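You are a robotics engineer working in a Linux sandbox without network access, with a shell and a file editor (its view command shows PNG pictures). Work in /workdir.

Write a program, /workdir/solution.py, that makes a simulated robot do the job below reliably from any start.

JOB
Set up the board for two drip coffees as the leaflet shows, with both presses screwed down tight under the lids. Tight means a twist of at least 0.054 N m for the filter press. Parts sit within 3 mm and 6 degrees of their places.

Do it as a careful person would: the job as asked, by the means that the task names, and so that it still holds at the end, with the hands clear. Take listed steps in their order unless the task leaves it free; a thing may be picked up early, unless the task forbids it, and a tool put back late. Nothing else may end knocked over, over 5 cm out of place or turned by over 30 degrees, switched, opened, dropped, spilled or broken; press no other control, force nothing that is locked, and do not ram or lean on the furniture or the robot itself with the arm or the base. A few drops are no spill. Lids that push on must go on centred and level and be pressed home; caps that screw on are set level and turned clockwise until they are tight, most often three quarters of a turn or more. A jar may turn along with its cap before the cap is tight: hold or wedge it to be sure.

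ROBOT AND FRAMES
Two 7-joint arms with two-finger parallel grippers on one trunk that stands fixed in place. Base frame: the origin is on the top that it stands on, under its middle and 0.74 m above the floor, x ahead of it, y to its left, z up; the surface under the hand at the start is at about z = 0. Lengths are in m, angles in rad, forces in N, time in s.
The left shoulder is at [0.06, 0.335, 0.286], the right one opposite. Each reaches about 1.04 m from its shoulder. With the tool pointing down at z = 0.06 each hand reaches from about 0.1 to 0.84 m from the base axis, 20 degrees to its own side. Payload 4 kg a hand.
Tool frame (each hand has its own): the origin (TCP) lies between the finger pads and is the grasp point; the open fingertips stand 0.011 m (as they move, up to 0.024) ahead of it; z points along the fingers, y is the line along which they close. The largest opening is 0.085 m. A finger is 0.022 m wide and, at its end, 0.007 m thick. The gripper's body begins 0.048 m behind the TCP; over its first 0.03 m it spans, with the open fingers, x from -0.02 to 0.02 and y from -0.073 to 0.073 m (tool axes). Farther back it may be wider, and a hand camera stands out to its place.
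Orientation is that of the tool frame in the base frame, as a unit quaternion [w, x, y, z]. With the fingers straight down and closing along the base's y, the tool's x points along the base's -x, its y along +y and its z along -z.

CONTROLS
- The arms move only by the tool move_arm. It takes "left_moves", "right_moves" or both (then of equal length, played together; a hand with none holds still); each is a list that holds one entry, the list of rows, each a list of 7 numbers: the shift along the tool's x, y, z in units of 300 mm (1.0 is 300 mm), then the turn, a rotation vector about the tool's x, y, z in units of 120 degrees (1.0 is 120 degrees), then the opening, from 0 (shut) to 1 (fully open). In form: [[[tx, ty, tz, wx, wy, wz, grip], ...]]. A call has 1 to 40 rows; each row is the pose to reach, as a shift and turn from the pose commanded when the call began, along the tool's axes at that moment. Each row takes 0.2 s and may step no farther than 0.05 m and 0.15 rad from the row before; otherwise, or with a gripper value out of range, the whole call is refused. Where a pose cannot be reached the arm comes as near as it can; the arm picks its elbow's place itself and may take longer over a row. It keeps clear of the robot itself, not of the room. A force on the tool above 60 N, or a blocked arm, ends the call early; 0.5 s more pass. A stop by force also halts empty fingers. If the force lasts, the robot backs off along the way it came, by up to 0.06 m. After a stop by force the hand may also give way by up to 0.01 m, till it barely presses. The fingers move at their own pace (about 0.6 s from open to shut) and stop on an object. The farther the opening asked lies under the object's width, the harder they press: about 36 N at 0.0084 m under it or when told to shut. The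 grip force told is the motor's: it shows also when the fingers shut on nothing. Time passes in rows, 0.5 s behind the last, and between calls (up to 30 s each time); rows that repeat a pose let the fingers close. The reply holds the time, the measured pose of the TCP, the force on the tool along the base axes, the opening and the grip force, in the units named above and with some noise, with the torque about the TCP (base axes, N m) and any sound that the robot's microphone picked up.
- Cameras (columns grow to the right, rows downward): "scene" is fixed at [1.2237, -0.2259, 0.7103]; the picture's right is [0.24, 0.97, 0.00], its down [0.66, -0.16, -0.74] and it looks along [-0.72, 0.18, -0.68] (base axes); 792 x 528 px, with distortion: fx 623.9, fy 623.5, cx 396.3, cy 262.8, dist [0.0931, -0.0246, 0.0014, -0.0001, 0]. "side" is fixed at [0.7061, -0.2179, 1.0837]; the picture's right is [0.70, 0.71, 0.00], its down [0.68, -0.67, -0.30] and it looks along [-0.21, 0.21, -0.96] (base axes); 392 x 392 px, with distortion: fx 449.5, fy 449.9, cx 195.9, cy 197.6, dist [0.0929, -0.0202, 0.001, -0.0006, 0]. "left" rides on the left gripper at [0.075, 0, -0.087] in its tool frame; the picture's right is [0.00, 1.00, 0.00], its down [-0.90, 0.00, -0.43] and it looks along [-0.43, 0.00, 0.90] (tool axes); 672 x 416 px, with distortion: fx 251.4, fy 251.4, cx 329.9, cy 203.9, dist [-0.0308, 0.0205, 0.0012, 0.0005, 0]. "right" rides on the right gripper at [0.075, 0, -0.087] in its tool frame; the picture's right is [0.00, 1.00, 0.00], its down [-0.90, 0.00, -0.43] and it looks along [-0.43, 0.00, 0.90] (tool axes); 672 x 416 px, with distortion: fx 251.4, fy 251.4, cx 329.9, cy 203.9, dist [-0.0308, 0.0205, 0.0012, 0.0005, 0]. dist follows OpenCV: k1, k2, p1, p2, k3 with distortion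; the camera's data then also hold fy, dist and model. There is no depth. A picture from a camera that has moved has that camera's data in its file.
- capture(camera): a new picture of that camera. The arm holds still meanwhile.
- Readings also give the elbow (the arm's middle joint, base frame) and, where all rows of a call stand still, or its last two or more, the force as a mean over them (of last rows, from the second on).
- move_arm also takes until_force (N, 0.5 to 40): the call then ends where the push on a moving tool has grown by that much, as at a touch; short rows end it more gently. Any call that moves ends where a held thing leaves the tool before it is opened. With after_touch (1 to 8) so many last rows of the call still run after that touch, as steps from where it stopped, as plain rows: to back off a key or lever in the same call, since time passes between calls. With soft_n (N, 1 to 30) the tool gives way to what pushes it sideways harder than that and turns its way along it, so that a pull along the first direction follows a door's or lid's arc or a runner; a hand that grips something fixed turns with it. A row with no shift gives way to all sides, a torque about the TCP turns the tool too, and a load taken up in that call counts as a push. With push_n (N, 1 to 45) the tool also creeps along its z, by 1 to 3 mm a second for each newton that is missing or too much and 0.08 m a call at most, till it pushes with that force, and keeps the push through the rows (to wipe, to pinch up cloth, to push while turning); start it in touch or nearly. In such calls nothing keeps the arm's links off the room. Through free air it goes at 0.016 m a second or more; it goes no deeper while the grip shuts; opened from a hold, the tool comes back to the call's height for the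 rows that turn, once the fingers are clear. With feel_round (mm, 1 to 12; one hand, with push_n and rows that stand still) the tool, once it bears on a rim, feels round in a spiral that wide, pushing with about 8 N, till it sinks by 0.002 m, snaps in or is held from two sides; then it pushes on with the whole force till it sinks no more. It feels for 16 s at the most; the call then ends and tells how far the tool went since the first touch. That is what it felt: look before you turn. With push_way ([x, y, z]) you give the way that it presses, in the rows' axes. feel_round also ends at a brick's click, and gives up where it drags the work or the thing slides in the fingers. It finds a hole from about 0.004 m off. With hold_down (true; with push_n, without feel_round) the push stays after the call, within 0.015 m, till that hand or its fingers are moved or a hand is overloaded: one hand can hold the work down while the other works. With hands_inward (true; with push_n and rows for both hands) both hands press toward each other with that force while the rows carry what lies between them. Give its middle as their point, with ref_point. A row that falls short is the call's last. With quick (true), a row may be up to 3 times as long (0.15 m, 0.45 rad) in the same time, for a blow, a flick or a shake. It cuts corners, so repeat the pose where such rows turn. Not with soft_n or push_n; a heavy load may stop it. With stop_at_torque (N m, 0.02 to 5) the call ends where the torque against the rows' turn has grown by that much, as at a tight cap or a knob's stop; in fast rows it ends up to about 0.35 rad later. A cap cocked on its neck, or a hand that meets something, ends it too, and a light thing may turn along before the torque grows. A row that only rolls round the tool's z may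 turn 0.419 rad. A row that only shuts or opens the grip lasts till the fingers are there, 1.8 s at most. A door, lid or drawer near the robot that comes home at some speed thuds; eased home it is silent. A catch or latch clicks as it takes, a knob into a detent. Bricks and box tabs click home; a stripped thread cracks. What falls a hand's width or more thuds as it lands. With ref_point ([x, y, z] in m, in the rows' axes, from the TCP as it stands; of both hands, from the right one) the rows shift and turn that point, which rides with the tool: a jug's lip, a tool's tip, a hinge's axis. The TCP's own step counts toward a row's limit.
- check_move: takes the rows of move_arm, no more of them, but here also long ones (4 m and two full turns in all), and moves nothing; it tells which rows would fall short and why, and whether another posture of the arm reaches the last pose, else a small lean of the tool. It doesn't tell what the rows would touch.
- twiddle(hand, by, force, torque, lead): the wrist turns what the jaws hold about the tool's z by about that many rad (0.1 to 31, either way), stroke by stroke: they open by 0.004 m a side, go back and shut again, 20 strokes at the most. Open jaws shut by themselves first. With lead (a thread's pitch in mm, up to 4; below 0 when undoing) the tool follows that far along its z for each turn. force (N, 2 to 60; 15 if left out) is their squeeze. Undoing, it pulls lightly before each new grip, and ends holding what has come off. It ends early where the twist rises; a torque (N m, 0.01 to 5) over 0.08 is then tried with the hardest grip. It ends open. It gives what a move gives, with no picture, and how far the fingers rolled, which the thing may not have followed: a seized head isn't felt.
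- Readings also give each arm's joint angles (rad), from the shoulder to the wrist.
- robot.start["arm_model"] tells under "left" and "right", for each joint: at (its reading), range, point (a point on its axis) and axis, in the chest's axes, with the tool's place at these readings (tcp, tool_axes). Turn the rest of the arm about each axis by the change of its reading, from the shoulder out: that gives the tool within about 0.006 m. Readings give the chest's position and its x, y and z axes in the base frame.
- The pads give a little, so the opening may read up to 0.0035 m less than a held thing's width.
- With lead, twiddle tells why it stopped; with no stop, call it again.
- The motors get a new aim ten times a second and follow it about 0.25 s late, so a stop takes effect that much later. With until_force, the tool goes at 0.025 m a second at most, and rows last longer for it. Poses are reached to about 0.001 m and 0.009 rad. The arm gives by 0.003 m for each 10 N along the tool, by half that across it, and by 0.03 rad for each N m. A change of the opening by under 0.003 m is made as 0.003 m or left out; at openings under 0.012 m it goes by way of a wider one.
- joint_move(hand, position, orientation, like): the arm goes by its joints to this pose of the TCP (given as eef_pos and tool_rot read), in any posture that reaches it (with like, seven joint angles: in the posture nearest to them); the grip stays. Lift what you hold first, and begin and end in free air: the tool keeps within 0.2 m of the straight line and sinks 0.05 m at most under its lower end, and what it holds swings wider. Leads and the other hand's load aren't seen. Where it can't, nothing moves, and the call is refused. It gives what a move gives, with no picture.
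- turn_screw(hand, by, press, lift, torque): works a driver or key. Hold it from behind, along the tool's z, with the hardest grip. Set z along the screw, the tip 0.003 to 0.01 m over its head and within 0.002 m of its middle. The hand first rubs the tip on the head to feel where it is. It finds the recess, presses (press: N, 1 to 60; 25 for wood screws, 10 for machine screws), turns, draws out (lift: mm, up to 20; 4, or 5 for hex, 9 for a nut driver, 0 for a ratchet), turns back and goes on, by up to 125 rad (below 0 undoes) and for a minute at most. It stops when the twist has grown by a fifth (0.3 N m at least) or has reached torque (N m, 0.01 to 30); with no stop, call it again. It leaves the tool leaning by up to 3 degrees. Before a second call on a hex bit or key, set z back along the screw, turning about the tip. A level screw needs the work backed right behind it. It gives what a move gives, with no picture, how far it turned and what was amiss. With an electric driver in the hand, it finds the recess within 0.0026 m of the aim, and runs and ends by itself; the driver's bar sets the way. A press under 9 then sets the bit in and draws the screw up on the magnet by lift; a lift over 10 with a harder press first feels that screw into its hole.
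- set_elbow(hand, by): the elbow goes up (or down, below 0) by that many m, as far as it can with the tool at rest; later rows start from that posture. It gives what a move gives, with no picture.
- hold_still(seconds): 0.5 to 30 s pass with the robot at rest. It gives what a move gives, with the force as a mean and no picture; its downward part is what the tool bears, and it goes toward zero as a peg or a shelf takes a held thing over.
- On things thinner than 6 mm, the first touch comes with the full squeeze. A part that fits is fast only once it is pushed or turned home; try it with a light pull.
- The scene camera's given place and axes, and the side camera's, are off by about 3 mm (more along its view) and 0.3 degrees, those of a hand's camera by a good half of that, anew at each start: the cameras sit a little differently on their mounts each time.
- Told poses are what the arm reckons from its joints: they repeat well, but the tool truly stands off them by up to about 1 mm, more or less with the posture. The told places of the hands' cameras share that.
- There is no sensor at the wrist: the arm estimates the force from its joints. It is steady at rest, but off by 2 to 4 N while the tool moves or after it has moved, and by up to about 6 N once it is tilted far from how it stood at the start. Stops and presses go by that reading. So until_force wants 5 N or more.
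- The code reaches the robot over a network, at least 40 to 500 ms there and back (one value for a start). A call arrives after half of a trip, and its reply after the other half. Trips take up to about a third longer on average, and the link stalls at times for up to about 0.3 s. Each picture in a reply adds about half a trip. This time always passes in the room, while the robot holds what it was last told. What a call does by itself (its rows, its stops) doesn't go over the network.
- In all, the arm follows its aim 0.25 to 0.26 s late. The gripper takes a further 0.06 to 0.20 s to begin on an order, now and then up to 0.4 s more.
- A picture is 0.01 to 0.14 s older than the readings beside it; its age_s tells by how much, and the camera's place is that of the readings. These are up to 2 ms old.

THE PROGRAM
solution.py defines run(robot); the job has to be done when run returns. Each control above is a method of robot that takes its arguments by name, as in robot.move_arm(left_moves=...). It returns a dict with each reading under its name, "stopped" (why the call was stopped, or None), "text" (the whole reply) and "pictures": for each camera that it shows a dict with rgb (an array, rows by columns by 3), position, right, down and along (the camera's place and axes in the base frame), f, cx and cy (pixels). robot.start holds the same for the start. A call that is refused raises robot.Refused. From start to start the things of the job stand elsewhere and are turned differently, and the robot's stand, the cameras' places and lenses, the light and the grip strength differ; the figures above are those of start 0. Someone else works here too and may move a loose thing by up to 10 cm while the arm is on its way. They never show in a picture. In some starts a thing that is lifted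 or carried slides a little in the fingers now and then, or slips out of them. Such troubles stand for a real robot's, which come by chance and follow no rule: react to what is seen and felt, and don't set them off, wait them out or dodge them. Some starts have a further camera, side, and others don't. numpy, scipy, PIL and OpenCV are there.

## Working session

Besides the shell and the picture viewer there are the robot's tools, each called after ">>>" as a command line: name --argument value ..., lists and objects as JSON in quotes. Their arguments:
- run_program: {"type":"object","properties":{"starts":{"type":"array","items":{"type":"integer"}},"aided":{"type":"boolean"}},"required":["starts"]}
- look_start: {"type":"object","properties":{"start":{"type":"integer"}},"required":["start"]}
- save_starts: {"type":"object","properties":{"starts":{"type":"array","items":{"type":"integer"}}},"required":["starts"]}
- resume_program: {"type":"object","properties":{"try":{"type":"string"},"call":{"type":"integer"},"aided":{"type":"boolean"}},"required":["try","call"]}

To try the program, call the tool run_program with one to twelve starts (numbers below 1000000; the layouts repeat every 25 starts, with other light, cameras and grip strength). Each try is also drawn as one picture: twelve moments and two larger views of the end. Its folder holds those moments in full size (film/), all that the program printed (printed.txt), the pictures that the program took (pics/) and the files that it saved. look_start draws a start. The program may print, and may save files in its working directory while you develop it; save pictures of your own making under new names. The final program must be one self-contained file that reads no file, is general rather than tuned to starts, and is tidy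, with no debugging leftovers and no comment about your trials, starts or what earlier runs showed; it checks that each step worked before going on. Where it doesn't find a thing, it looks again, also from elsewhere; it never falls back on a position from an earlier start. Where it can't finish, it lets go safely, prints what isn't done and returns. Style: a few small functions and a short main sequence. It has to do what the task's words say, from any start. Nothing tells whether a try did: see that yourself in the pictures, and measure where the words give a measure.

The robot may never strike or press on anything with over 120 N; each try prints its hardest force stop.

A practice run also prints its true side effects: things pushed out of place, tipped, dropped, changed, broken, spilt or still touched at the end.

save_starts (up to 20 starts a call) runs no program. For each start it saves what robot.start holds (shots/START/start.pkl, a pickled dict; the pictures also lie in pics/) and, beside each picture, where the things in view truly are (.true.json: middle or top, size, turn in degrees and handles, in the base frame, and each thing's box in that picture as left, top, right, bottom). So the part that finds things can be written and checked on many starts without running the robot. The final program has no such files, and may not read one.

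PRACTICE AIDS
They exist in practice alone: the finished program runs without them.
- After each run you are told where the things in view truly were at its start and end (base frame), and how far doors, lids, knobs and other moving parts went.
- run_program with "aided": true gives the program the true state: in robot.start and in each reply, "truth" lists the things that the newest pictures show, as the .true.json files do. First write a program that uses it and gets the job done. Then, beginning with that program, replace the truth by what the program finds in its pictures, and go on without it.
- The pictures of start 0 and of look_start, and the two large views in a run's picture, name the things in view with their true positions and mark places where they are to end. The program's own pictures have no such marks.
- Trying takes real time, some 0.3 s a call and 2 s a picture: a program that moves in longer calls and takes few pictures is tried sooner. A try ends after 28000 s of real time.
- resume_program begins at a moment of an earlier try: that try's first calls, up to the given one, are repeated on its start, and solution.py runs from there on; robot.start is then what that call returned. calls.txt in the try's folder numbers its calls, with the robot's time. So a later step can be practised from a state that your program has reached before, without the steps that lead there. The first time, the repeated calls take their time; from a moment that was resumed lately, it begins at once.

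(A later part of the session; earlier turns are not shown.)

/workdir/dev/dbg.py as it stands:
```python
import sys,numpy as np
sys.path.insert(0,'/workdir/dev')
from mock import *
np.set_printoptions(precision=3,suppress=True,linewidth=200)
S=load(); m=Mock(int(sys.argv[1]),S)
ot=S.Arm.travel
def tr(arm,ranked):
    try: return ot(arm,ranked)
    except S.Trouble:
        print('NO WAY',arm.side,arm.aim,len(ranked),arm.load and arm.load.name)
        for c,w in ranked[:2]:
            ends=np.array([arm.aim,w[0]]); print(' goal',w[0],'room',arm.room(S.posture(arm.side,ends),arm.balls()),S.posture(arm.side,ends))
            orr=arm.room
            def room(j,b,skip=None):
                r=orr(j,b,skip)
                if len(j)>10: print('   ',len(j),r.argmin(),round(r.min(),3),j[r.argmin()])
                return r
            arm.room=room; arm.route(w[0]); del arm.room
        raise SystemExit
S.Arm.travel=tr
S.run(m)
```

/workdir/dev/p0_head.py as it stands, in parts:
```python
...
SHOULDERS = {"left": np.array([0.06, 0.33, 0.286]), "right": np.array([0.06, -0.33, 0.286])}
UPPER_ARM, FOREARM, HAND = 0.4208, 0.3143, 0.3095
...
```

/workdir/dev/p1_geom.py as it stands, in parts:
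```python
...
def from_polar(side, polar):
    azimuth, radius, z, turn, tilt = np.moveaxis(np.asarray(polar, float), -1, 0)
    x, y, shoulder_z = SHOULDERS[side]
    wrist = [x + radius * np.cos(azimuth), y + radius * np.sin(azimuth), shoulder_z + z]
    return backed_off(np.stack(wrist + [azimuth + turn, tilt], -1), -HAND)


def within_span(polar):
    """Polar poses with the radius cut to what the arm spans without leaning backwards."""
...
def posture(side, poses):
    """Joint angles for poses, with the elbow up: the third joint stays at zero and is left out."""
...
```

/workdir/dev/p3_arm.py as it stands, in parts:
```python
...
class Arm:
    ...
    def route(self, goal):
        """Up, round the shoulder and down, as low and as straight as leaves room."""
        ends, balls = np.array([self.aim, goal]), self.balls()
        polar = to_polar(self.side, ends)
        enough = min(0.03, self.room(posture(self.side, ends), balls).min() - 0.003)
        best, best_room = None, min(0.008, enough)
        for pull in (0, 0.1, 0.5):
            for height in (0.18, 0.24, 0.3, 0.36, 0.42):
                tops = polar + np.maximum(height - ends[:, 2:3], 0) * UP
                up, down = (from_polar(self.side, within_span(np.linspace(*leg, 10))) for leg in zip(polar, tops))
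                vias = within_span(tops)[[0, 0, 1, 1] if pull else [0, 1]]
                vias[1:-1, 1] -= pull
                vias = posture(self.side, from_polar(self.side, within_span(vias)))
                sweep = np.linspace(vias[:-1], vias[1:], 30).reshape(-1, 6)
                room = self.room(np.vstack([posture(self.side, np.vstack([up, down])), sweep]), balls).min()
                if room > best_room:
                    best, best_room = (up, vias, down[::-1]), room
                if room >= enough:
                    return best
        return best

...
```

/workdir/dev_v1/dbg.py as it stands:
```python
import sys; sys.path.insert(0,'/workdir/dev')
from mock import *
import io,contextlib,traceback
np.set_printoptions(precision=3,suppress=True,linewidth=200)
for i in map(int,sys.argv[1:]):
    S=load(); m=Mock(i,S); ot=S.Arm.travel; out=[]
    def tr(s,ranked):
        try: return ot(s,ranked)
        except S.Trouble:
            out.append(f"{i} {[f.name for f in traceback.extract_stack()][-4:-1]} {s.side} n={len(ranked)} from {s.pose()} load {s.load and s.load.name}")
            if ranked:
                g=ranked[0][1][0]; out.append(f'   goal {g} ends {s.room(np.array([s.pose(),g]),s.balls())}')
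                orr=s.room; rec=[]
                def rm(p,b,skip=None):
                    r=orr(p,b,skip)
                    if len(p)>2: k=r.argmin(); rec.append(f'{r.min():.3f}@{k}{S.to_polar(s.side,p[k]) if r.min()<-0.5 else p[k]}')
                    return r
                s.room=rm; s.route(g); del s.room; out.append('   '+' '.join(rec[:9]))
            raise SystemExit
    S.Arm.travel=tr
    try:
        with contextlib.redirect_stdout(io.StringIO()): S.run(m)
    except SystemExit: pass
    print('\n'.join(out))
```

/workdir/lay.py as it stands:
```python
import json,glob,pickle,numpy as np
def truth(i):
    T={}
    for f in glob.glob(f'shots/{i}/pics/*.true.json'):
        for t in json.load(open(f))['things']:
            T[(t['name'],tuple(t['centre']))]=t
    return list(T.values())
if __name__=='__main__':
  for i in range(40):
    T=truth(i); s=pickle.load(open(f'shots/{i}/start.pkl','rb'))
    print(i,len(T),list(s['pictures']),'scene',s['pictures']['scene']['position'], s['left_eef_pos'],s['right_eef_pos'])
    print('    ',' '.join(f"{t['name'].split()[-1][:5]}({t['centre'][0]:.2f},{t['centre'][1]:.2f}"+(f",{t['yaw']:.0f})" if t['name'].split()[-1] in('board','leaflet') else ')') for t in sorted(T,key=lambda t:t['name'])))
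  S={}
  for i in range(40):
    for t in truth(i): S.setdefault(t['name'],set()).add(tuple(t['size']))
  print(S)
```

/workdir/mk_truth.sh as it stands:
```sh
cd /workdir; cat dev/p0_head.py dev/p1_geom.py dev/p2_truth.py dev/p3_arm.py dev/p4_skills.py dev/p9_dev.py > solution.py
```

```bash
cd /workdir && python3 dev/dbg.py 7 | tail -42; python3 dev/dbg.py 9 | tail -42;  python3 dev/dbg.py 18 | tail -22
```

```text
lowered plate [ 0.  0. -0.] [0 0 0]
plate -1 True [-0.  0.]
lowered plate [0. 0. 0.] [0 0 0]
plate 1 True [0. 0.]
lowered chamber [-0.  0. -0.] [0 0 0]
chamber -1 True [-0.  0.]
NO WAY right [ 0.633 -0.243  0.866  0.15   1.571] 37 None
 goal [-0.077 -0.123  0.146  3.955  0.   ] room [0.069 0.039] [[ 0.15  -0.002  1.042  0.     0.531  0.   ]
 [ 2.155  0.131  2.348  0.     0.662 -1.8  ]]
    50 44 -0.044 [ 1.81   0.04   2.069  0.     0.762 -1.49 ]
    50 43 -0.037 [ 1.741 -0.046  1.921  0.     0.942 -1.428]
    50 46 -0.041 [ 1.948 -0.111  1.899  0.     1.191 -1.614]
    50 46 -0.031 [ 1.948 -0.138  1.746  0.     1.371 -1.614]
    50 46 -0.023 [ 1.948 -0.139  1.576  0.     1.542 -1.614]
    110 93 -0.013 [ 1.81  -0.167  2.253 -0.     0.785 -1.49 ]
    110 96 -0.021 [ 1.879 -0.167  2.095 -0.     0.997 -1.552]
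    110 99 -0.023 [ 1.948 -0.167  1.945 -0.     1.201 -1.614]
    110 99 -0.02 [ 1.948 -0.167  1.771 -0.     1.376 -1.614]
    110 99 -0.017 [ 1.948 -0.167  1.599 -0.     1.547 -1.614]
    110 93 -0.013 [ 1.81  -0.167  2.253 -0.     0.785 -1.49 ]
    110 96 -0.021 [ 1.879 -0.167  2.095 -0.     0.997 -1.552]
    110 99 -0.023 [ 1.948 -0.167  1.945 -0.     1.201 -1.614]
    110 99 -0.02 [ 1.948 -0.167  1.771 -0.     1.376 -1.614]
    110 99 -0.017 [ 1.948 -0.167  1.599 -0.     1.547 -1.614]
 goal [-0.077 -0.123  0.158  2.275  0.   ] room [0.069 0.017] [[ 0.15  -0.002  1.042  0.     0.531  0.   ]
 [ 2.155  0.1    2.326  0.     0.715 -0.12 ]]
    50 45 -0.038 [ 1.879  0.042  2.112  0.     0.771 -0.103]
    50 45 -0.034 [ 1.879 -0.05   1.997 -0.     0.978 -0.103]
    50 44 -0.028 [ 1.81  -0.102  1.833  0.     1.14  -0.099]
    50 46 -0.03 [ 1.948 -0.138  1.746  0.     1.371 -0.108]
    50 47 -0.025 [ 2.017 -0.144  1.596  0.     1.581 -0.112]
    110 93 -0.009 [ 1.81  -0.167  2.253 -0.     0.785 -0.099]
    110 96 -0.021 [ 1.879 -0.167  2.095 -0.     0.997 -0.103]
    110 99 -0.026 [ 1.948 -0.167  1.945 -0.     1.201 -0.108]
    110 99 -0.031 [ 1.948 -0.167  1.771 -0.     1.376 -0.108]
    110 99 -0.017 [ 1.948 -0.167  1.599 -0.     1.547 -0.108]
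    110 93 -0.009 [ 1.81  -0.167  2.253 -0.     0.785 -0.099]
    110 96 -0.021 [ 1.879 -0.167  2.095 -0.     0.997 -0.103]
    110 99 -0.026 [ 1.948 -0.167  1.945 -0.     1.201 -0.108]
    110 99 -0.031 [ 1.948 -0.167  1.771 -0.     1.376 -0.108]
    110 99 -0.017 [ 1.948 -0.167  1.599 -0.     1.547 -0.108]
sim 256.2 real 3 cpu 3 {'joint_move': (55, 0), 'check_move': (34, 0), 'capture': (64, 0), 'move_arm': (98, 0)}
lowered tin [-0. -0. -0.] [0 0 0]
tin 0 True [-0.  0.]
lowered glass [ 0. -0. -0.] [0 0 0]
lowered glass [-0. -0. -0.] [0 0 0]
glass -1 True [-0. -0.]
NO WAY right [-0.146 -0.066  0.157  1.029  0.175] 172 glass
 goal [ 0.47  -0.068  0.157  0.568  0.175] room [0.02  0.067] [[ 2.39   0.255  2.142 -0.259  0.725  1.553]
 [ 0.568  0.467  1.792  0.     0.708  0.   ]]
    50 27 -0.065 [ 1.95   0.264  2.021 -0.18   0.798  1.156]
    50 26 -0.066 [ 2.013  0.166  1.918 -0.16   1.     1.162]
    50 26 -0.065 [ 2.013  0.105  1.78  -0.145  1.195  1.128]
    50 25 -0.062 [ 2.076  0.065  1.63  -0.143  1.388  1.148]
    50 25 -0.056 [ 2.076  0.061  1.443 -0.141  1.577  1.121]
    110 48 -0.017 [ 1.825  0.068  2.271 -0.171  0.734  1.061]
    110 45 -0.01 [ 1.887 -0.05   2.149 -0.146  0.974  1.061]
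    110 42 -0.01 [ 1.95  -0.107  1.992 -0.138  1.19   1.076]
    110 26 -0.014 [ 2.39   0.006  1.698 -0.173  1.404  1.386]
    110 8 -0.024 [ 2.39   0.012  1.594 -0.171  1.5    1.37 ]
    110 35 0.004 [ 2.39   0.147  2.17  -0.239  0.802  1.525]
    110 47 -0.0 [ 2.39   0.027  2.071 -0.201  1.016  1.465]
    110 35 -0.005 [ 2.39   0.014  1.882 -0.182  1.214  1.422]
    110 26 -0.014 [ 2.39   0.006  1.698 -0.173  1.404  1.386]
    110 8 -0.024 [ 2.39   0.012  1.594 -0.171  1.5    1.37 ]
 goal [ 0.499 -0.065  0.157  0.542  0.175] room [0.02  0.077] [[ 2.39   0.255  2.142 -0.259  0.725  1.553]
 [ 0.542  0.518  1.7   -0.     0.749  0.   ]]
    50 26 -0.064 [ 2.008  0.268  2.013 -0.189  0.807  1.209]
    50 26 -0.064 [ 2.008  0.178  1.899 -0.16   1.006  1.162]
    50 26 -0.064 [ 2.008  0.118  1.762 -0.145  1.201  1.128]
    50 25 -0.064 [ 2.071  0.076  1.614 -0.143  1.393  1.148]
    50 25 -0.057 [ 2.071  0.073  1.426 -0.141  1.582  1.121]
    110 48 -0.024 [ 1.816  0.085  2.247 -0.171  0.741  1.061]
    110 45 -0.017 [ 1.88  -0.034  2.128 -0.146  0.979  1.061]
    110 42 -0.016 [ 1.944 -0.092  1.975 -0.138  1.193  1.076]
    110 42 -0.018 [ 1.944 -0.1    1.788 -0.131  1.385  1.05 ]
    110 8 -0.024 [ 2.39   0.012  1.594 -0.171  1.5    1.37 ]
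    110 35 0.004 [ 2.39   0.147  2.17  -0.239  0.802  1.525]
    110 47 -0.0 [ 2.39   0.027  2.071 -0.201  1.016  1.465]
    110 35 -0.005 [ 2.39   0.014  1.882 -0.182  1.214  1.422]
    110 26 -0.014 [ 2.39   0.006  1.698 -0.173  1.404  1.386]
    110 8 -0.024 [ 2.39   0.012  1.594 -0.171  1.5    1.37 ]
sim 169.3 real 2 cpu 3 {'joint_move': (46, 0), 'check_move': (26, 0), 'move_arm': (55, 0), 'capture': (40, 0)}
NO WAY left [ 0.639  0.33   0.866 -0.     1.571] 0 None
sim 18 real 0 cpu 1 {'joint_move': (9, 0), 'check_move': (2, 0)}
```

```bash
cd /workdir && python3 - <<'EOF'
s=open('dev/p3_arm.py').read()
s=s.replace("""        for pull in (0, 0.1, 0.5):""","""        for radius in (None, 0.4, 0.3, 0.2):""")
s=s.replace("""                vias = within_span(tops)[[0, 0, 1, 1] if pull else [0, 1]]
                vias[1:-1, 1] -= pull
                vias = posture(self.side, from_polar(self.side, within_span(vias)))
""","""                level = height + HAND - SHOULDERS[self.side][2]
                tucked = [(azimuth, radius, level, turn, 0) for azimuth, _, _, turn, _ in polar if radius]
                vias = posture(self.side, from_polar(self.side, within_span([tops[0], *tucked, tops[1]])))
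""")
open('dev/p3_arm.py','w').write(s)
EOF
sh mk_truth.sh && python3 dev/mock.py 7 9 15 17 18 21 8 6
```

```text
7 820 4s 0.123 tin(0.76,-0.06):r10/-0 chamber(-0.08,-0.12):r-0/103 lroll3.8 press(0.68,-0.05):r0/-0 lroll3.8 lid(0.77,0.06):l10/-0 lid(0.08,0.21):l-30/-0
9 842 4s 0.123 glass(0.67,0.06):l0/-0 glass(-0.14,-0.07):r10/-69 chamber(0.78,0.03):l20/-0 rroll3.8 press(0.59,0.15):l-0/-0 rroll3.8 lid(-0.09,0.08):l0/-96
15 930 4s 0.123 tin(0.64,0.24):l-0/-0 glass(0.58,0.36):l-0/-0 plate(0.52,0.53):l0/-0 chamber(0.67,0.54):l-0/-41 rroll2.5 press(0.65,0.42):l-0/-0 rroll3.8 lid(0.36,0.35):l0/-0 lid(-0.03,-0.14):r-10/34
17 727 3s 0.123 glass(0.42,-0.48):r0/-0 plate(0.18,-0.36):l-10/96 lroll3.8 lroll3.8 lid(0.17,0.34):l-30/-0
     View left out: the left arm finds no way
18 944 4s 0.123 glass(0.23,-0.34):l-0/-0 glass(0.23,0.47):l-10/-14 plate(0.26,-0.21):l-0/-0 rroll3.8 press(0.34,0.47):l0/-0 rroll3.8 lid(0.48,0.29):l-0/-0
     View left out: the left arm finds no way
     View left out: the right arm finds no way
21 921 4s 0.123 glass(0.51,0.29):l-0/-0 plate(0.26,-0.38):r-10/-0 plate(0.18,0.39):r20/62 rroll2.0 rroll3.8 lid(0.31,0.57):l-0/-0 lid(0.19,-0.18):l-0/-0
8 853 3s 0.123 glass(0.99,-0.07):r51/-0 plate(0.25,0.20):r0/-0 plate(0.90,0.23):l30/-0 chamber(0.74,-0.08):r10/-14 lroll3.8 lroll3.8 lid(0.07,0.19):r-0/-62 lid(0.82,0.01):l20/-0
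6 829 3s 0.123 glass(0.72,0.10):l0/-0 plate(0.78,-0.26):r10/-0 chamber(0.71,-0.02):r10/-0 rroll3.8 press(0.86,0.07):l30/-0 rroll3.8 lid(0.04,-0.14):l-0/-0 lid(0.87,-0.04):r30/-0
```

>>> run_program --starts '[1,2,3,5,7,8,9,12,15,17,18,21]' --aided true

```text
start 1: the program ran to its end; ended at 916 s after 564 calls; force stops 0; side effects: none; picture: runs/022_start1/film.png
truly, at the start (base frame, m): coffee serving board middle [0.51, -0.113, 0.01], turned -11.0 degrees; coffee glass middle [0.512, 0.083, 0.036], turned 170.0 degrees; drip plate middle [0.302, 0.048, 0.009], turned 3.0 degrees; filter chamber middle [0.258, -0.126, 0.028], turned 40.0 degrees; filter lid middle [0.116, 0.031, 0.017], turned -143.0 degrees; coffee glass middle [0.708, -0.03, 0.036], turned 160.0 degrees; drip plate middle [0.662, -0.245, 0.009], turned 91.0 degrees; filter chamber middle [0.88, -0.154, 0.028], turned -54.0 degrees; filter lid middle [0.802, 0.038, 0.017], turned 122.0 degrees; condensed milk tin middle [0.417, 0.03, 0.023], turned 141.0 degrees; filter press middle [0.148, -0.056, 0.023], turned 105.0 degrees; filter press middle [0.678, 0.079, 0.023], turned -61.0 degrees; drip coffee leaflet middle [0.554, 0.295, 0.133], turned -1.0 degrees
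truly, at the end (base frame, m): coffee serving board middle [0.51, -0.113, 0.01], turned -11.0 degrees; coffee glass middle [0.426, -0.098, 0.048], turned 164.0 degrees; drip plate middle [0.426, -0.098, 0.087], turned -16.0 degrees; filter chamber middle [1.034, -0.06, 0.026], turned -91.0 degrees; filter lid middle [0.116, 0.031, 0.017], turned -143.0 degrees; coffee glass middle [0.594, -0.129, 0.048], turned 159.0 degrees; drip plate middle [0.594, -0.129, 0.087], turned 124.0 degrees; filter chamber middle [0.594, -0.13, 0.114], turned -11.0 degrees; filter lid middle [0.802, 0.038, 0.017], turned 122.0 degrees; condensed milk tin middle [0.511, -0.113, 0.035], turned 122.0 degrees; filter press middle [0.678, 0.079, 0.023], turned -61.0 degrees; drip coffee leaflet middle [0.554, 0.295, 0.133], turned -1.0 degrees
9  1.3 -0.5] 0.1657 [ 0.4 -0.2]
stroke [212.    2.  420.    2.4] [-0.3  0.  -0.8] [1.5 0.8 0. ] [-1.4  0.7  8.4] [-0.8  0.3 -0.9] 0.1653 [ 0.4 -1.2]
stroke [212.    1.  631.    1.4] [ 0.   0.3 -0.8] [1.5 1.  0. ] [-0.4  0.7  8.2] [-0.5  0.  -1.3] 0.1655 [ 0.4 -2.2]
stroke [212.    1.  842.    1.4] [-0.3  0.2 -0.8] [1.3 1.1 0. ] [-0.6  1.7  8.3] [-1.2 -0.1 -0.1] 0.1656 [ 0.4 -3.2]
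stroke [2.120e+02 0.000e+00 1.054e+03 4.000e-01] [ 0.   0.2 -0.8] [1.3 1.2 0. ] [-1.6  1.7  9.7] [-1.   0.6 -1.3] 0.166 [ 0.4 -4.2]
stroke [2.120e+02 1.000e+00 1.265e+03 1.400e+00] [ 0.2  0.5 -0.8] [1.4 1.4 0. ] [-0.5  2.   9.7] [-0.8  0.9 -1.7] 0.1661 [ 1.4 -6.2]
stroke [ 123.5   -3.  1391.4   -3.6] [-1.2  0.3 -0.8] [0.8 1.6 0. ] [-0.7  2.1 10.5] [-0.1  1.6 -0.1] 0.1668 [ 6.4 -4.2]
stroke [8.6e+00 0.0e+00 1.4e+03 4.0e-01] [-0.1  0.1 -0.8] [0.8 1.6 0. ] [-0.3  0.7  9.2] [ 0.7  0.4 -1.9] 0.1671 [ 5.4 -5.2]
stroke [8.6000e+00 0.0000e+00 1.4086e+03 4.0000e-01] [-0.3  0.3 -0.8] [0.6 1.8 0. ] [-2.   1.5  7.6] [-1.5  0.3 -2. ] 0.1669 [ 5.4 -6.2]
stroke [8.6000e+00 0.0000e+00 1.4172e+03 4.0000e-01] [ 0.3 -0.3 -0.8] [0.8 1.6 0. ] [-0.2  2.6  9.5] [ 0.2  1.7 -0.9] 0.1671 [ 5.4 -6.2]
stroke [8.6000e+00 0.0000e+00 1.4258e+03 4.0000e-01] [-0.2 -0.3 -0.8] [0.7 1.5 0. ] [-0.6  1.   7.6] [ 0.3  0.6 -1.7] 0.1668 [ 5.4 -7.2]
stroke [8.6000e+00 1.0000e+00 1.4334e+03 1.4000e+00] [-0.2  0.1 -0.8] [0.6 1.5 0. ] [-0.1  2.9  8.5] [-0.2  1.8 -1.1] 0.1667 [ 5.4 -7.2]
stroke [8.600e+00 1.000e+00 1.441e+03 4.000e-01] [ 0.2  0.  -0.8] [0.7 1.5 0. ] [-1.1  1.6  8.4] [-0.2  0.4 -1.6] 0.1666 [ 4.4 -8.2]
stroke [8.6000e+00 0.0000e+00 1.4496e+03 4.0000e-01] [ 0.3 -0.2 -0.8] [0.8 1.4 0. ] [-1.5  2.   9. ] [-0.7  0.5 -0.8] 0.1667 [ 4.4 -9.2]
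stroke [8.6000e+00 1.0000e+00 1.4572e+03 1.4000e+00] [-0.3 -0.4 -0.8] [0.7 1.2 0. ] [-0.2  1.2  8. ] [-0.1  0.3 -1.7] 0.1664 [ 3.4 -9.2]
stroke [ 8.6000e+00  0.0000e+00  1.4658e+03 -6.0000e-01] [ 0.1  0.  -0.8] [0.7 1.2 0. ] [-1.4  1.4  7.4] [-0.8  0.3 -2.4] 0.1661 [ 2.4 -9.2]
stroke [ 8.6000e+00  0.0000e+00  1.4744e+03 -6.0000e-01] [-0.7 -0.3 -0.8] [0.4 1.1 0. ] [-1.2  1.6  8.1] [-0.7  0.7 -1.4] 0.1659 [  2.4 -10.2]
TROUBLE press -1 a chamber is out of sight
479 779.5 ['take_knob:643', 'screw_down:665', 'install:702'] ['heard: thud']
TROUBLE press -1 the grip missed a press
TROUBLE press -1 the grip missed a press
TROUBLE press -1 the grip missed a press
sim 916.3 real 1241 cpu 7 {'joint_move': (100, 379), 'check_move': (78, 41), 'capture': (140, 199), 'move_arm': (246, 619)}

start 2: the program ran to its end; ended at 378 s after 344 calls; force stops 0; side effects: none; picture: runs/022_start2/film.png
truly, at the start (base frame, m): coffee serving board middle [0.5, 0.065, 0.01], turned -180.0 degrees; coffee glass middle [0.449, -0.122, 0.036], turned 73.0 degrees; drip plate middle [0.833, 0.219, 0.009], turned -110.0 degrees; filter chamber middle [0.915, -0.084, 0.028], turned -162.0 degrees; filter lid middle [0.745, -0.09, 0.017], turned 160.0 degrees; coffee glass middle [0.319, 0.168, 0.036], turned -98.0 degrees; drip plate middle [0.262, 0.044, 0.009], turned -91.0 degrees; filter chamber middle [0.315, -0.084, 0.028], turned -146.0 degrees; filter lid middle [0.151, -0.107, 0.017], turned -109.0 degrees; condensed milk tin middle [0.687, 0.185, 0.023], turned -138.0 degrees; filter press middle [0.72, 0.097, 0.023], turned -163.0 degrees; filter press middle [0.286, -0.238, 0.023], turned 45.0 degrees; drip coffee leaflet middle [0.572, -0.298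, 0.133], turned -174.0 degrees
truly, at the end (base frame, m): coffee serving board middle [0.5, 0.065, 0.01], turned -180.0 degrees; coffee glass middle [0.415, 0.065, 0.048], turned 86.0 degrees; drip plate middle [0.806, 0.218, 0.009], turned -109.0 degrees; filter chamber middle [0.915, -0.084, 0.028], turned -162.0 degrees; filter lid middle [0.745, -0.09, 0.017], turned 160.0 degrees; coffee glass middle [0.586, 0.066, 0.048], turned -93.0 degrees; drip plate middle [0.415, 0.065, 0.087], turned -73.0 degrees; filter chamber middle [0.315, -0.084, 0.028], turned -146.0 degrees; filter lid middle [0.151, -0.107, 0.017], turned -109.0 degrees; condensed milk tin middle [0.5, 0.066, 0.035], turned 154.0 degrees; filter press middle [0.72, 0.097, 0.023], turned -163.0 degrees; filter press middle [0.286, -0.238, 0.023], turned 45.0 degrees
TROUBLE tin 0 the grip missed a tin
lowered tin [ 0.1 -0.3 -0.5] [0.  0.3 0.6]
tin 0 True [0. 1.]
lowered glass [-0.1 -0.3 -0.4] [ 0.7  0.4 -0.2]
glass -1 True [0. 0.]
lowered glass [-0.2  0.   0.8] [ 0.1  0.2 -0.1]
glass 1 True [1. 1.]
lowered plate [-0.3 -0.3  0.1] [1.9 0.9 0.8]
plate -1 True [0. 0.]
222 258.6 ['follow:405', 'travel:417', 'set_aside:579'] ['heard: thud', 'stopped (left hand): the held thing left the tool; the commanded pose is now the measured one']
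TROUBLE plate 1 the left arm was stopped on its way
TROUBLE plate 1 a plate is not where it was
TROUBLE plate 1 a plate is not where it was
TROUBLE plate 1 a plate is not where it was
sim 378.0 real 469 cpu 6 {'joint_move': (96, 223), 'check_move': (70, 18), 'capture': (94, 95), 'move_arm': (84, 129)}

start 3: the program ran to its end; ended at 866 s after 630 calls; force stops 0; side effects: ph press1 is still touched; picture: runs/022_start3/film.png
truly, at the start (base frame, m): coffee serving board middle [0.493, 0.138, 0.01], turned -176.0 degrees; coffee glass middle [0.952, -0.004, 0.036], turned -66.0 degrees; drip plate middle [0.713, 0.046, 0.009], turned -27.0 degrees; filter chamber middle [0.515, -0.004, 0.028], turned 8.0 degrees; filter lid middle [0.77, -0.124, 0.017], turned -79.0 degrees; coffee glass middle [0.327, 0.248, 0.036], turned -104.0 degrees; drip plate middle [0.236, -0.006, 0.009], turned -97.0 degrees; filter chamber middle [0.162, 0.222, 0.028], turned 57.0 degrees; filter lid middle [0.114, -0.093, 0.017], turned -175.0 degrees; condensed milk tin middle [0.386, 0.012, 0.023], turned 131.0 degrees; filter press middle [0.672, -0.171, 0.023], turned 28.0 degrees; filter press middle [0.423, -0.147, 0.023], turned -68.0 degrees; drip coffee leaflet middle [0.469, -0.327, 0.133], turned -179.0 degrees
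truly, at the end (base frame, m): coffee serving board middle [0.493, 0.138, 0.01], turned -176.0 degrees; coffee glass middle [0.579, 0.144, 0.048], turned -36.0 degrees; drip plate middle [0.409, 0.132, 0.087], turned -25.0 degrees; filter chamber middle [0.018, -0.031, 0.281], turned -63.0 degrees; filter lid middle [0.77, -0.124, 0.017], turned -79.0 degrees; coffee glass middle [0.409, 0.13, 0.048], turned -115.0 degrees; drip plate middle [0.579, 0.144, 0.087], turned -54.0 degrees; filter chamber middle [0.58, 0.144, 0.114], turned -177.0 degrees; filter lid middle [0.114, -0.093, 0.017], turned -175.0 degrees; condensed milk tin middle [0.493, 0.138, 0.035], turned 151.0 degrees; filter press middle [0.672, -0.171, 0.023], turned 28.0 degrees; filter press middle [0.022, -0.027, 0.294], turned -9.0 degrees
01] [-0.4  0.2 -0.8] [ 2.  -0.7  0. ] [-1.   1.1 11.9] [-1.  -0.1 -0.2] 0.1675 [-0.2 -1.1]
stroke [ 8.6000e+00  0.0000e+00  1.4976e+03 -6.0000e-01] [-1.1  0.  -0.8] [ 1.4 -0.7  0. ] [-1.   0.   7.4] [-1.1  0.2 -1.2] 0.1675 [ 0.8 -1.1]
stroke [8.6000e+00 1.0000e+00 1.5052e+03 4.0000e-01] [-0.3  0.2 -0.8] [ 1.3 -0.6  0. ] [-2.5  0.7 10.8] [-0.7  0.2  0.3] 0.1673 [ 1.8 -2.1]
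stroke [8.6000e+00 0.0000e+00 1.5138e+03 4.0000e-01] [-0.4 -0.2 -0.8] [ 1.1 -0.7  0. ] [-2.   1.3 11.1] [-0.6  0.9  0.2] 0.1673 [ 1.8 -3.1]
stroke [8.6000e+00 0.0000e+00 1.5223e+03 4.0000e-01] [-0.3  0.5 -0.8] [ 0.9 -0.4  0. ] [-2.1  1.6 10.8] [-0.8 -0.4  1.1] 0.1672 [ 2.8 -4.1]
stroke [8.6000e+00 0.0000e+00 1.5309e+03 4.0000e-01] [ 0.2  0.1 -0.8] [ 1.  -0.4  0. ] [-2.9  2.8 10.5] [-0.2 -0.6 -1. ] 0.1673 [ 2.8 -4.1]
stroke [8.6000e+00 0.0000e+00 1.5395e+03 4.0000e-01] [-0.3  0.1 -0.8] [ 0.9 -0.3  0. ] [-1.6  1.6 10.4] [-0.1  1.3 -0.7] 0.1675 [ 2.8 -4.1]
stroke [8.6000e+00 1.0000e+00 1.5471e+03 1.4000e+00] [ 0.2  0.  -0.8] [ 1.  -0.3  0. ] [-2.5  2.   9.7] [-1.  2. -1.] 0.1675 [ 2.8 -5.1]
stroke [ 8.6000e+00  0.0000e+00  1.5557e+03 -6.0000e-01] [ 0.2  0.2 -0.8] [ 1.1 -0.2  0. ] [-2.8  0.7 11.1] [-1.6 -0.3  0.1] 0.1675 [ 2.8 -6.1]
stroke [8.6000e+00 1.0000e+00 1.5633e+03 4.0000e-01] [ 0.1 -0.6 -0.8] [ 1.1 -0.5  0. ] [-1.6  1.1  8.5] [-1.2 -0.8 -0.5] 0.1674 [ 2.8 -6.1]
stroke [8.6000e+00 0.0000e+00 1.5719e+03 4.0000e-01] [ 0.   0.3 -0.8] [ 1.1 -0.4  0. ] [-0.3  1.6 11.2] [ 0.1  0.6 -0.2] 0.1674 [ 2.8 -7.1]
stroke [8.6000e+00 0.0000e+00 1.5805e+03 4.0000e-01] [ 0.4 -0.1 -0.8] [ 1.3 -0.4  0. ] [-2.1  0.7 10.3] [-1.1 -1.1 -0.2] 0.1676 [ 2.8 -7.1]
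stroke [8.6000e+00 0.0000e+00 1.5891e+03 4.0000e-01] [ 0.4  0.2 -0.8] [ 1.5 -0.3  0. ] [-0.2  1.2  9. ] [ 0.8 -0.2 -1.6] 0.1675 [ 1.8 -8.1]
stroke [8.6000e+00 1.0000e+00 1.5967e+03 1.4000e+00] [ 0.   0.2 -0.8] [ 1.5 -0.2  0. ] [-1.5  1.8  9.7] [-0.8 -0.9  1.2] 0.1677 [ 1.8 -8.1]
stroke [8.6000e+00 0.0000e+00 1.6053e+03 4.0000e-01] [ 0.5  0.  -0.8] [ 1.8 -0.2  0. ] [ 0.1  1.  10.3] [ 0.1 -0.2 -0.8] 0.1676 [ 1.8 -8.1]
stroke [8.6000e+00 0.0000e+00 1.6139e+03 4.0000e-01] [ 0.2 -0.1 -0.8] [ 1.9 -0.3  0. ] [-1.5  0.7  8.3] [-3.5 -0.1  0.2] 0.1677 [ 0.8 -9.1]
TROUBLE press -1 a press does not come tight
TROUBLE press -1 a press does not come tight
TROUBLE press -1 a press does not come tight
TROUBLE press -1 a press does not come tight
sim 864.9 real 1300 cpu 8 {'joint_move': (119, 459), 'check_move': (77, 24), 'move_arm': (280, 653), 'capture': (154, 161)}

start 5: the program ran to its end; ended at 970 s after 578 calls; force stops 0; side effects: ph pot0 on the floor; ph press1 on the floor; picture: runs/022_start5/film.png
truly, at the start (base frame, m): coffee serving board middle [0.503, -0.044, 0.01], turned -1.0 degrees; coffee glass middle [0.3, -0.197, 0.036], turned -158.0 degrees; drip plate middle [0.106, 0.137, 0.009], turned -143.0 degrees; filter chamber middle [0.291, -0.01, 0.028], turned -162.0 degrees; filter lid middle [0.442, 0.11, 0.017], turned -10.0 degrees; coffee glass middle [0.738, 0.104, 0.036], turned -157.0 degrees; drip plate middle [0.753, -0.209, 0.009], turned 87.0 degrees; filter chamber middle [0.983, -0.137, 0.028], turned -148.0 degrees; filter lid middle [0.887, 0.092, 0.017], turned -66.0 degrees; condensed milk tin middle [0.393, -0.21, 0.023], turned 10.0 degrees; filter press middle [0.141, -0.2, 0.023], turned -59.0 degrees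; filter press middle [0.611, 0.093, 0.023], turned -30.0 degrees; drip coffee leaflet middle [0.441, 0.318, 0.133], turned 2.0 degrees
truly, at the end (base frame, m): coffee serving board middle [0.503, -0.044, 0.01], turned -1.0 degrees; coffee glass middle [0.419, -0.042, 0.048], turned -125.0 degrees; drip plate middle [0.418, -0.041, 0.087], turned 135.0 degrees; filter lid middle [0.442, 0.11, 0.017], turned -10.0 degrees; coffee glass middle [0.588, -0.045, 0.048], turned 139.0 degrees; drip plate middle [0.588, -0.045, 0.087], turned 106.0 degrees; filter chamber middle [0.587, -0.045, 0.114], turned 180.0 degrees; filter lid middle [0.887, 0.092, 0.017], turned -66.0 degrees; condensed milk tin middle [0.504, -0.044, 0.035], turned 23.0 degrees; filter press middle [0.141, -0.2, 0.023], turned -59.0 degrees; drip coffee leaflet middle [0.441, 0.318, 0.133], turned 2.0 degrees
lowered tin [ 0.5  0.4 -0. ] [ 1.3 -0.1  1.2]
tin 0 True [0. 0.]
TROUBLE glass -1 the grip missed a glass
lowered glass [ 0.1 -0.1 -3.7] [ 0.  -0.3  2.8]
glass -1 True [-0.   1.5]
lowered glass [-0.2  0.1  0.2] [1.5 0.3 2.4]
lowered glass [-0.2  0.5  0.3] [ 1.  -0.2  1.6]
glass 1 True [-1.   0.5]
lowered plate [ 0.2  0.2 -0.1] [0.2 0.4 1.2]
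plate -1 True [-0.   0.5]
lowered plate [0.8 0.5 0.8] [0.8 0.6 1.9]
plate 1 True [-1.   0.5]
lowered chamber [ 0.1 -0.5  0.3] [ 1.2 -0.5  2. ]
chamber -1 True [ 1.  -0.5]
lowered chamber [0.4 0.  0.2] [ 1.4 -2.6  2.3]
lowered chamber [0.3 0.7 0.2] [ 2.1 -0.4  1.8]
chamber 1 True [-1.   0.5]
lowered press [0.  0.2 0.1] [ 1.1 -0.4  1.8]
press -1 True [1.  0.5]
stroke [212.    2.  210.    5.4] [-0.6 -0.2 -0.8] [1.3 1.1 0. ] [ 2.  -0.5 12.4] [1.2 0.  0.8] 0.1661 [ 1.  -0.5]
stroke [212.    1.  421.    1.4] [-0.2  0.1 -0.8] [1.2 1.2 0. ] [ 0.2  1.7 10.8] [ 0.9 -0.4 -0.9] 0.1661 [ 1.  -1.5]
stroke [ 2.12e+02 -1.00e+00  6.34e+02 -6.00e-01] [-0.2  0.4 -0.8] [1.1 1.4 0. ] [ 0.7  1.6 12.4] [ 1.8 -0.1  1.4] 0.1667 [ 1.  -2.5]
stroke [2.12e+02 1.00e+00 8.45e+02 4.00e-01] [ 0.2 -0.7 -0.8] [1.2 1.  0. ] [ 0.3  0.7 12.3] [1.3 0.1 0.7] 0.1667 [ 2.  -3.5]
stroke [ 2.120e+02 -1.000e+00  1.058e+03 -6.000e-01] [ 0.1 -0.1 -0.8] [1.2 1.  0. ] [ 0.4  0.8 12.1] [ 1.7 -0.1  0.6] 0.1671 [ 3.  -6.5]
stroke [ 212.    -2.  1272.    -2.6] [ 0.2  0.4 -0.8] [1.3 1.2 0. ] [ 0.8  0.7 11. ] [ 0.2 -0.2  1.3] 0.1669 [  5.  -10.5]
TROUBLE press -1 a chamber is out of sight
489 816.4 ['take_knob:643', 'screw_down:665', 'install:702'] ['heard: thud, thud']
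490 820.0 ['follow:405', 'travel:417', 'take_knob:647'] ['heard: thud, thud']
TROUBLE press -1 the grip missed a press
TROUBLE press -1 the grip missed a press
TROUBLE press -1 the grip missed a press
sim 969.6 real 1172 cpu 7 {'joint_move': (140, 490), 'check_move': (90, 35), 'capture': (135, 157), 'move_arm': (213, 487)}

start 7: the program ran to its end; ended at 412 s after 260 calls; force stops 0; side effects: none; picture: runs/022_start7/film.png
truly, at the start (base frame, m): coffee serving board middle [0.409, 0.097, 0.01], turned -172.0 degrees; coffee glass middle [0.533, -0.069, 0.036], turned -73.0 degrees; drip plate middle [0.617, 0.1, 0.009], turned 179.0 degrees; filter chamber middle [0.625, 0.232, 0.028], turned 95.0 degrees; filter lid middle [0.773, 0.058, 0.017], turned 173.0 degrees; coffee glass middle [0.139, 0.05, 0.036], turned -81.0 degrees; drip plate middle [0.193, -0.101, 0.009], turned 92.0 degrees; filter chamber middle [-0.077, -0.123, 0.028], turned -111.0 degrees; filter lid middle [0.076, 0.209, 0.017], turned -72.0 degrees; condensed milk tin middle [0.757, -0.062, 0.023], turned -95.0 degrees; filter press middle [0.675, -0.046, 0.023], turned 170.0 degrees; filter press middle [0.343, -0.043, 0.023], turned 47.0 degrees; drip coffee leaflet middle [0.426, -0.279, 0.133], turned -180.0 degrees
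truly, at the end (base frame, m): coffee serving board middle [0.409, 0.097, 0.01], turned -172.0 degrees; coffee glass middle [0.325, 0.085, 0.048], turned -75.0 degrees; drip plate middle [0.325, 0.084, 0.087], turned 159.0 degrees; filter chamber middle [0.625, 0.232, 0.028], turned 95.0 degrees; filter lid middle [0.773, 0.058, 0.017], turned 173.0 degrees; coffee glass middle [0.493, 0.109, 0.048], turned 1.0 degrees; drip plate middle [0.19, -0.101, 0.009], turned 95.0 degrees; filter chamber middle [-0.077, -0.123, 0.028], turned -111.0 degrees; filter lid middle [0.076, 0.209, 0.017], turned -72.0 degrees; condensed milk tin middle [0.409, 0.097, 0.035], turned -68.0 degrees; filter press middle [0.675, -0.046, 0.023], turned 170.0 degrees; filter press middle [0.343, -0.043, 0.023], turned 47.0 degrees
lowered tin [1.  0.3 0.6] [ 0.6 -0.3  1.6]
lowered tin [ 0.2 -0.1  0.1] [ 0.1  0.7 -2. ]
tin 0 True [0. 0.]
lowered glass [-0.2 -0.3  0.1] [ 0.9 -1.4  0.7]
glass -1 True [ 0.2 -0.2]
lowered glass [-0.3  0.1  0.2] [ 2.1  0.7 -0.4]
glass 1 True [-0.2  0.2]
lowered plate [ 0.3 -0.6  0.4] [ 0.8 -0.7  0.1]
plate -1 True [ 0.2 -1.2]
212 333.7 ['go:328', 'pick:532', 'fetch:598'] ['stopped in row 5 (left hand): the held thing left the tool; the commanded pose is now the measured one']
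TROUBLE plate 1 the left arm was stopped on its way
View left out: the right arm finds no way
View left out: the right arm finds no way
View left out: the right arm finds no way
View left out: the right arm finds no way
TROUBLE plate 1 the right arm finds no way
View left out: the right arm finds no way
View left out: the right arm finds no way
View left out: the right arm finds no way
View left out: the right arm finds no way
View left out: the right arm finds no way
TROUBLE plate 1 the right arm finds no way
View left out: the right arm finds no way
View left out: the right arm finds no way
View left out: the right arm finds no way
View left out: the right arm finds no way
View left out: the right arm finds no way
TROUBLE plate 1 the right arm finds no way
sim 406.2 real 468 cpu 23 {'joint_move': (66, 184), 'check_move': (41, 28), 'move_arm': (82, 144), 'capture': (71, 90)}

start 8: the program ran to its end; ended at 948 s after 661 calls; force stops 0; side effects: ph press0 is still touched; picture: runs/022_start8/film.png
truly, at the start (base frame, m): coffee serving board middle [0.496, 0.142, 0.01], turned 154.0 degrees; coffee glass middle [0.995, -0.072, 0.036], turned 12.0 degrees; drip plate middle [0.898, 0.229, 0.009], turned -179.0 degrees; filter chamber middle [0.736, -0.08, 0.028], turned -15.0 degrees; filter lid middle [0.817, 0.015, 0.017], turned 97.0 degrees; coffee glass middle [0.582, -0.078, 0.036], turned 15.0 degrees; drip plate middle [0.25, 0.195, 0.009], turned 149.0 degrees; filter chamber middle [0.179, -0.004, 0.028], turned 95.0 degrees; filter lid middle [0.075, 0.19, 0.017], turned -156.0 degrees; condensed milk tin middle [0.463, -0.049, 0.023], turned 169.0 degrees; filter press middle [0.697, 0.111, 0.023], turned 71.0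 degrees; filter press middle [0.461, -0.147, 0.023], turned 76.0 degrees; drip coffee leaflet middle [0.437, -0.314, 0.133], turned -178.0 degrees
truly, at the end (base frame, m): coffee serving board middle [0.496, 0.142, 0.01], turned 154.0 degrees; coffee glass middle [0.573, 0.104, 0.048], turned 33.0 degrees; drip plate middle [0.572, 0.104, 0.087], turned 165.0 degrees; filter chamber middle [0.572, 0.103, 0.114], turned -26.0 degrees; filter lid middle [0.817, 0.015, 0.017], turned 97.0 degrees; coffee glass middle [0.418, 0.18, 0.048], turned 36.0 degrees; drip plate middle [0.418, 0.182, 0.087], turned 172.0 degrees; filter chamber middle [0.417, 0.183, 0.114], turned 172.0 degrees; filter lid middle [0.075, 0.19, 0.017], turned -156.0 degrees; condensed milk tin middle [0.496, 0.142, 0.035], turned -172.0 degrees; filter press middle [0.417, 0.184, 0.129], turned 45.0 degrees; filter press middle [0.461, -0.147, 0.023], turned 76.0 degrees
lowered tin [-0.1  0.2 -0.3] [-1.7  0.6  1.6]
tin 0 True [0. 0.]
lowered glass [ 0.3  0.2 -0.5] [-0.7 -0.5  2.6]
glass -1 True [ 0.4 -0.3]
lowered glass [0.4 0.1 0.7] [ 1.8  0.9 -3. ]
lowered glass [ 0.4 -0.3 -3.1] [0.2 0.3 1.5]
glass 1 True [ 0.6 -0.7]
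lowered plate [0.7 0.2 0.3] [ 2.8 -0.7 -1.4]
lowered plate [ 0.8 -0.  -0.1] [-0.6  0.   1.4]
plate -1 True [ 1.4 -0.3]
lowered plate [ 0.8 -0.7 -0.6] [1.1 0.4 2.3]
lowered plate [ 0.5 -0.4 -0.2] [ 0.1 -0.6  0.7]
plate 1 True [-0.4 -0.7]
293 392.9 ['go:328', 'pick:532', 'fetch:598'] ['stopped in row 5 (left hand): the held thing left the tool; the commanded pose is now the measured one']
TROUBLE chamber -1 the left arm was stopped on its way
lowered chamber [ 0.6 -0.3 -0. ] [-1.   0.1  1.1]
chamber -1 True [ 0.4 -1.3]
lowered chamber [ 0.1 -0.   0.3] [ 0.9  0.7 -2.5]
397 531.7 ['follow:405', 'travel:417', 'seat:613'] ['heard: thud', 'stopped (left hand): the held thing left the tool; the commanded pose is now the measured one']
TROUBLE chamber 1 the left arm was stopped on its way
lowered chamber [ 0.3 -0.4  0.5] [-0.7  0.   2.2]
chamber 1 True [-0.4 -0.7]
lowered press [ 0.1  0.1 -0.8] [-1.6  1.3  1.3]
press -1 True [ 0.4 -1.3]
stroke [212.    3.  209.    6.4] [ 0.1 -0.4 -0.8] [ 1.9 -1.   0. ] [-0.4  1.2 12. ] [-1.4  0.4 -0.1] 0.1662 [ 0.4 -2.3]
stroke [212.    1.  420.    1.4] [ 0.   0.4 -0.8] [ 1.9 -0.8  0. ] [ 0.2  0.8 10.2] [-0.5  1.1  0.9] 0.1652 [-1.6 -4.3]
stroke [212.    3.  629.    2.4] [ 0.5  0.  -0.8] [ 2.1 -0.8  0. ] [-0.1  1.6 11.9] [-0.2  0.5 -0.6] 0.1665 [-3.6 -5.3]
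stroke [212.    1.  840.    1.4] [ 0.   0.  -0.8] [ 2.1 -0.8  0. ] [-0.5  0.7 12.3] [-1.4  0.4  0.8] 0.1664 [-5.6 -8.3]
stroke [ 212.    -2.  1054.    -1.6] [-0.3 -0.2 -0.8] [ 2.  -0.9  0. ] [-0.8  2.1 14.5] [-1.6  0.6 -0.2] 0.1664 [ -9.6 -12.3]
TROUBLE press -1 the grip missed a press
TROUBLE press -1 the grip missed a press
TROUBLE press -1 the grip missed a press
TROUBLE press -1 the grip missed a press
sim 947.9 real 1152 cpu 8 {'joint_move': (148, 490), 'check_move': (108, 26), 'move_arm': (238, 476), 'capture': (167, 155)}

start 9: the program ran to its end; ended at 790 s after 556 calls; force stops 0; side effects: ph press1 is still touched; picture: runs/022_start9/film.png
truly, at the start (base frame, m): coffee serving board middle [0.281, 0.109, 0.01], turned -178.0 degrees; coffee glass middle [0.674, 0.063, 0.036], turned 136.0 degrees; drip plate middle [0.488, 0.239, 0.009], turned 130.0 degrees; filter chamber middle [0.779, 0.025, 0.028], turned -36.0 degrees; filter lid middle [0.662, -0.108, 0.017], turned 27.0 degrees; coffee glass middle [-0.145, -0.065, 0.036], turned 110.0 degrees; drip plate middle [0.177, -0.108, 0.009], turned 20.0 degrees; filter chamber middle [0.32, -0.061, 0.028], turned -179.0 degrees; filter lid middle [-0.088, 0.081, 0.017], turned 120.0 degrees; condensed milk tin middle [0.462, -0.041, 0.023], turned 113.0 degrees; filter press middle [0.592, 0.152, 0.023], turned 26.0 degrees; filter press middle [-0.013, 0.178, 0.023], turned -7.0 degrees; drip coffee leaflet middle [0.405, -0.306, 0.133], turned -174.0 degrees
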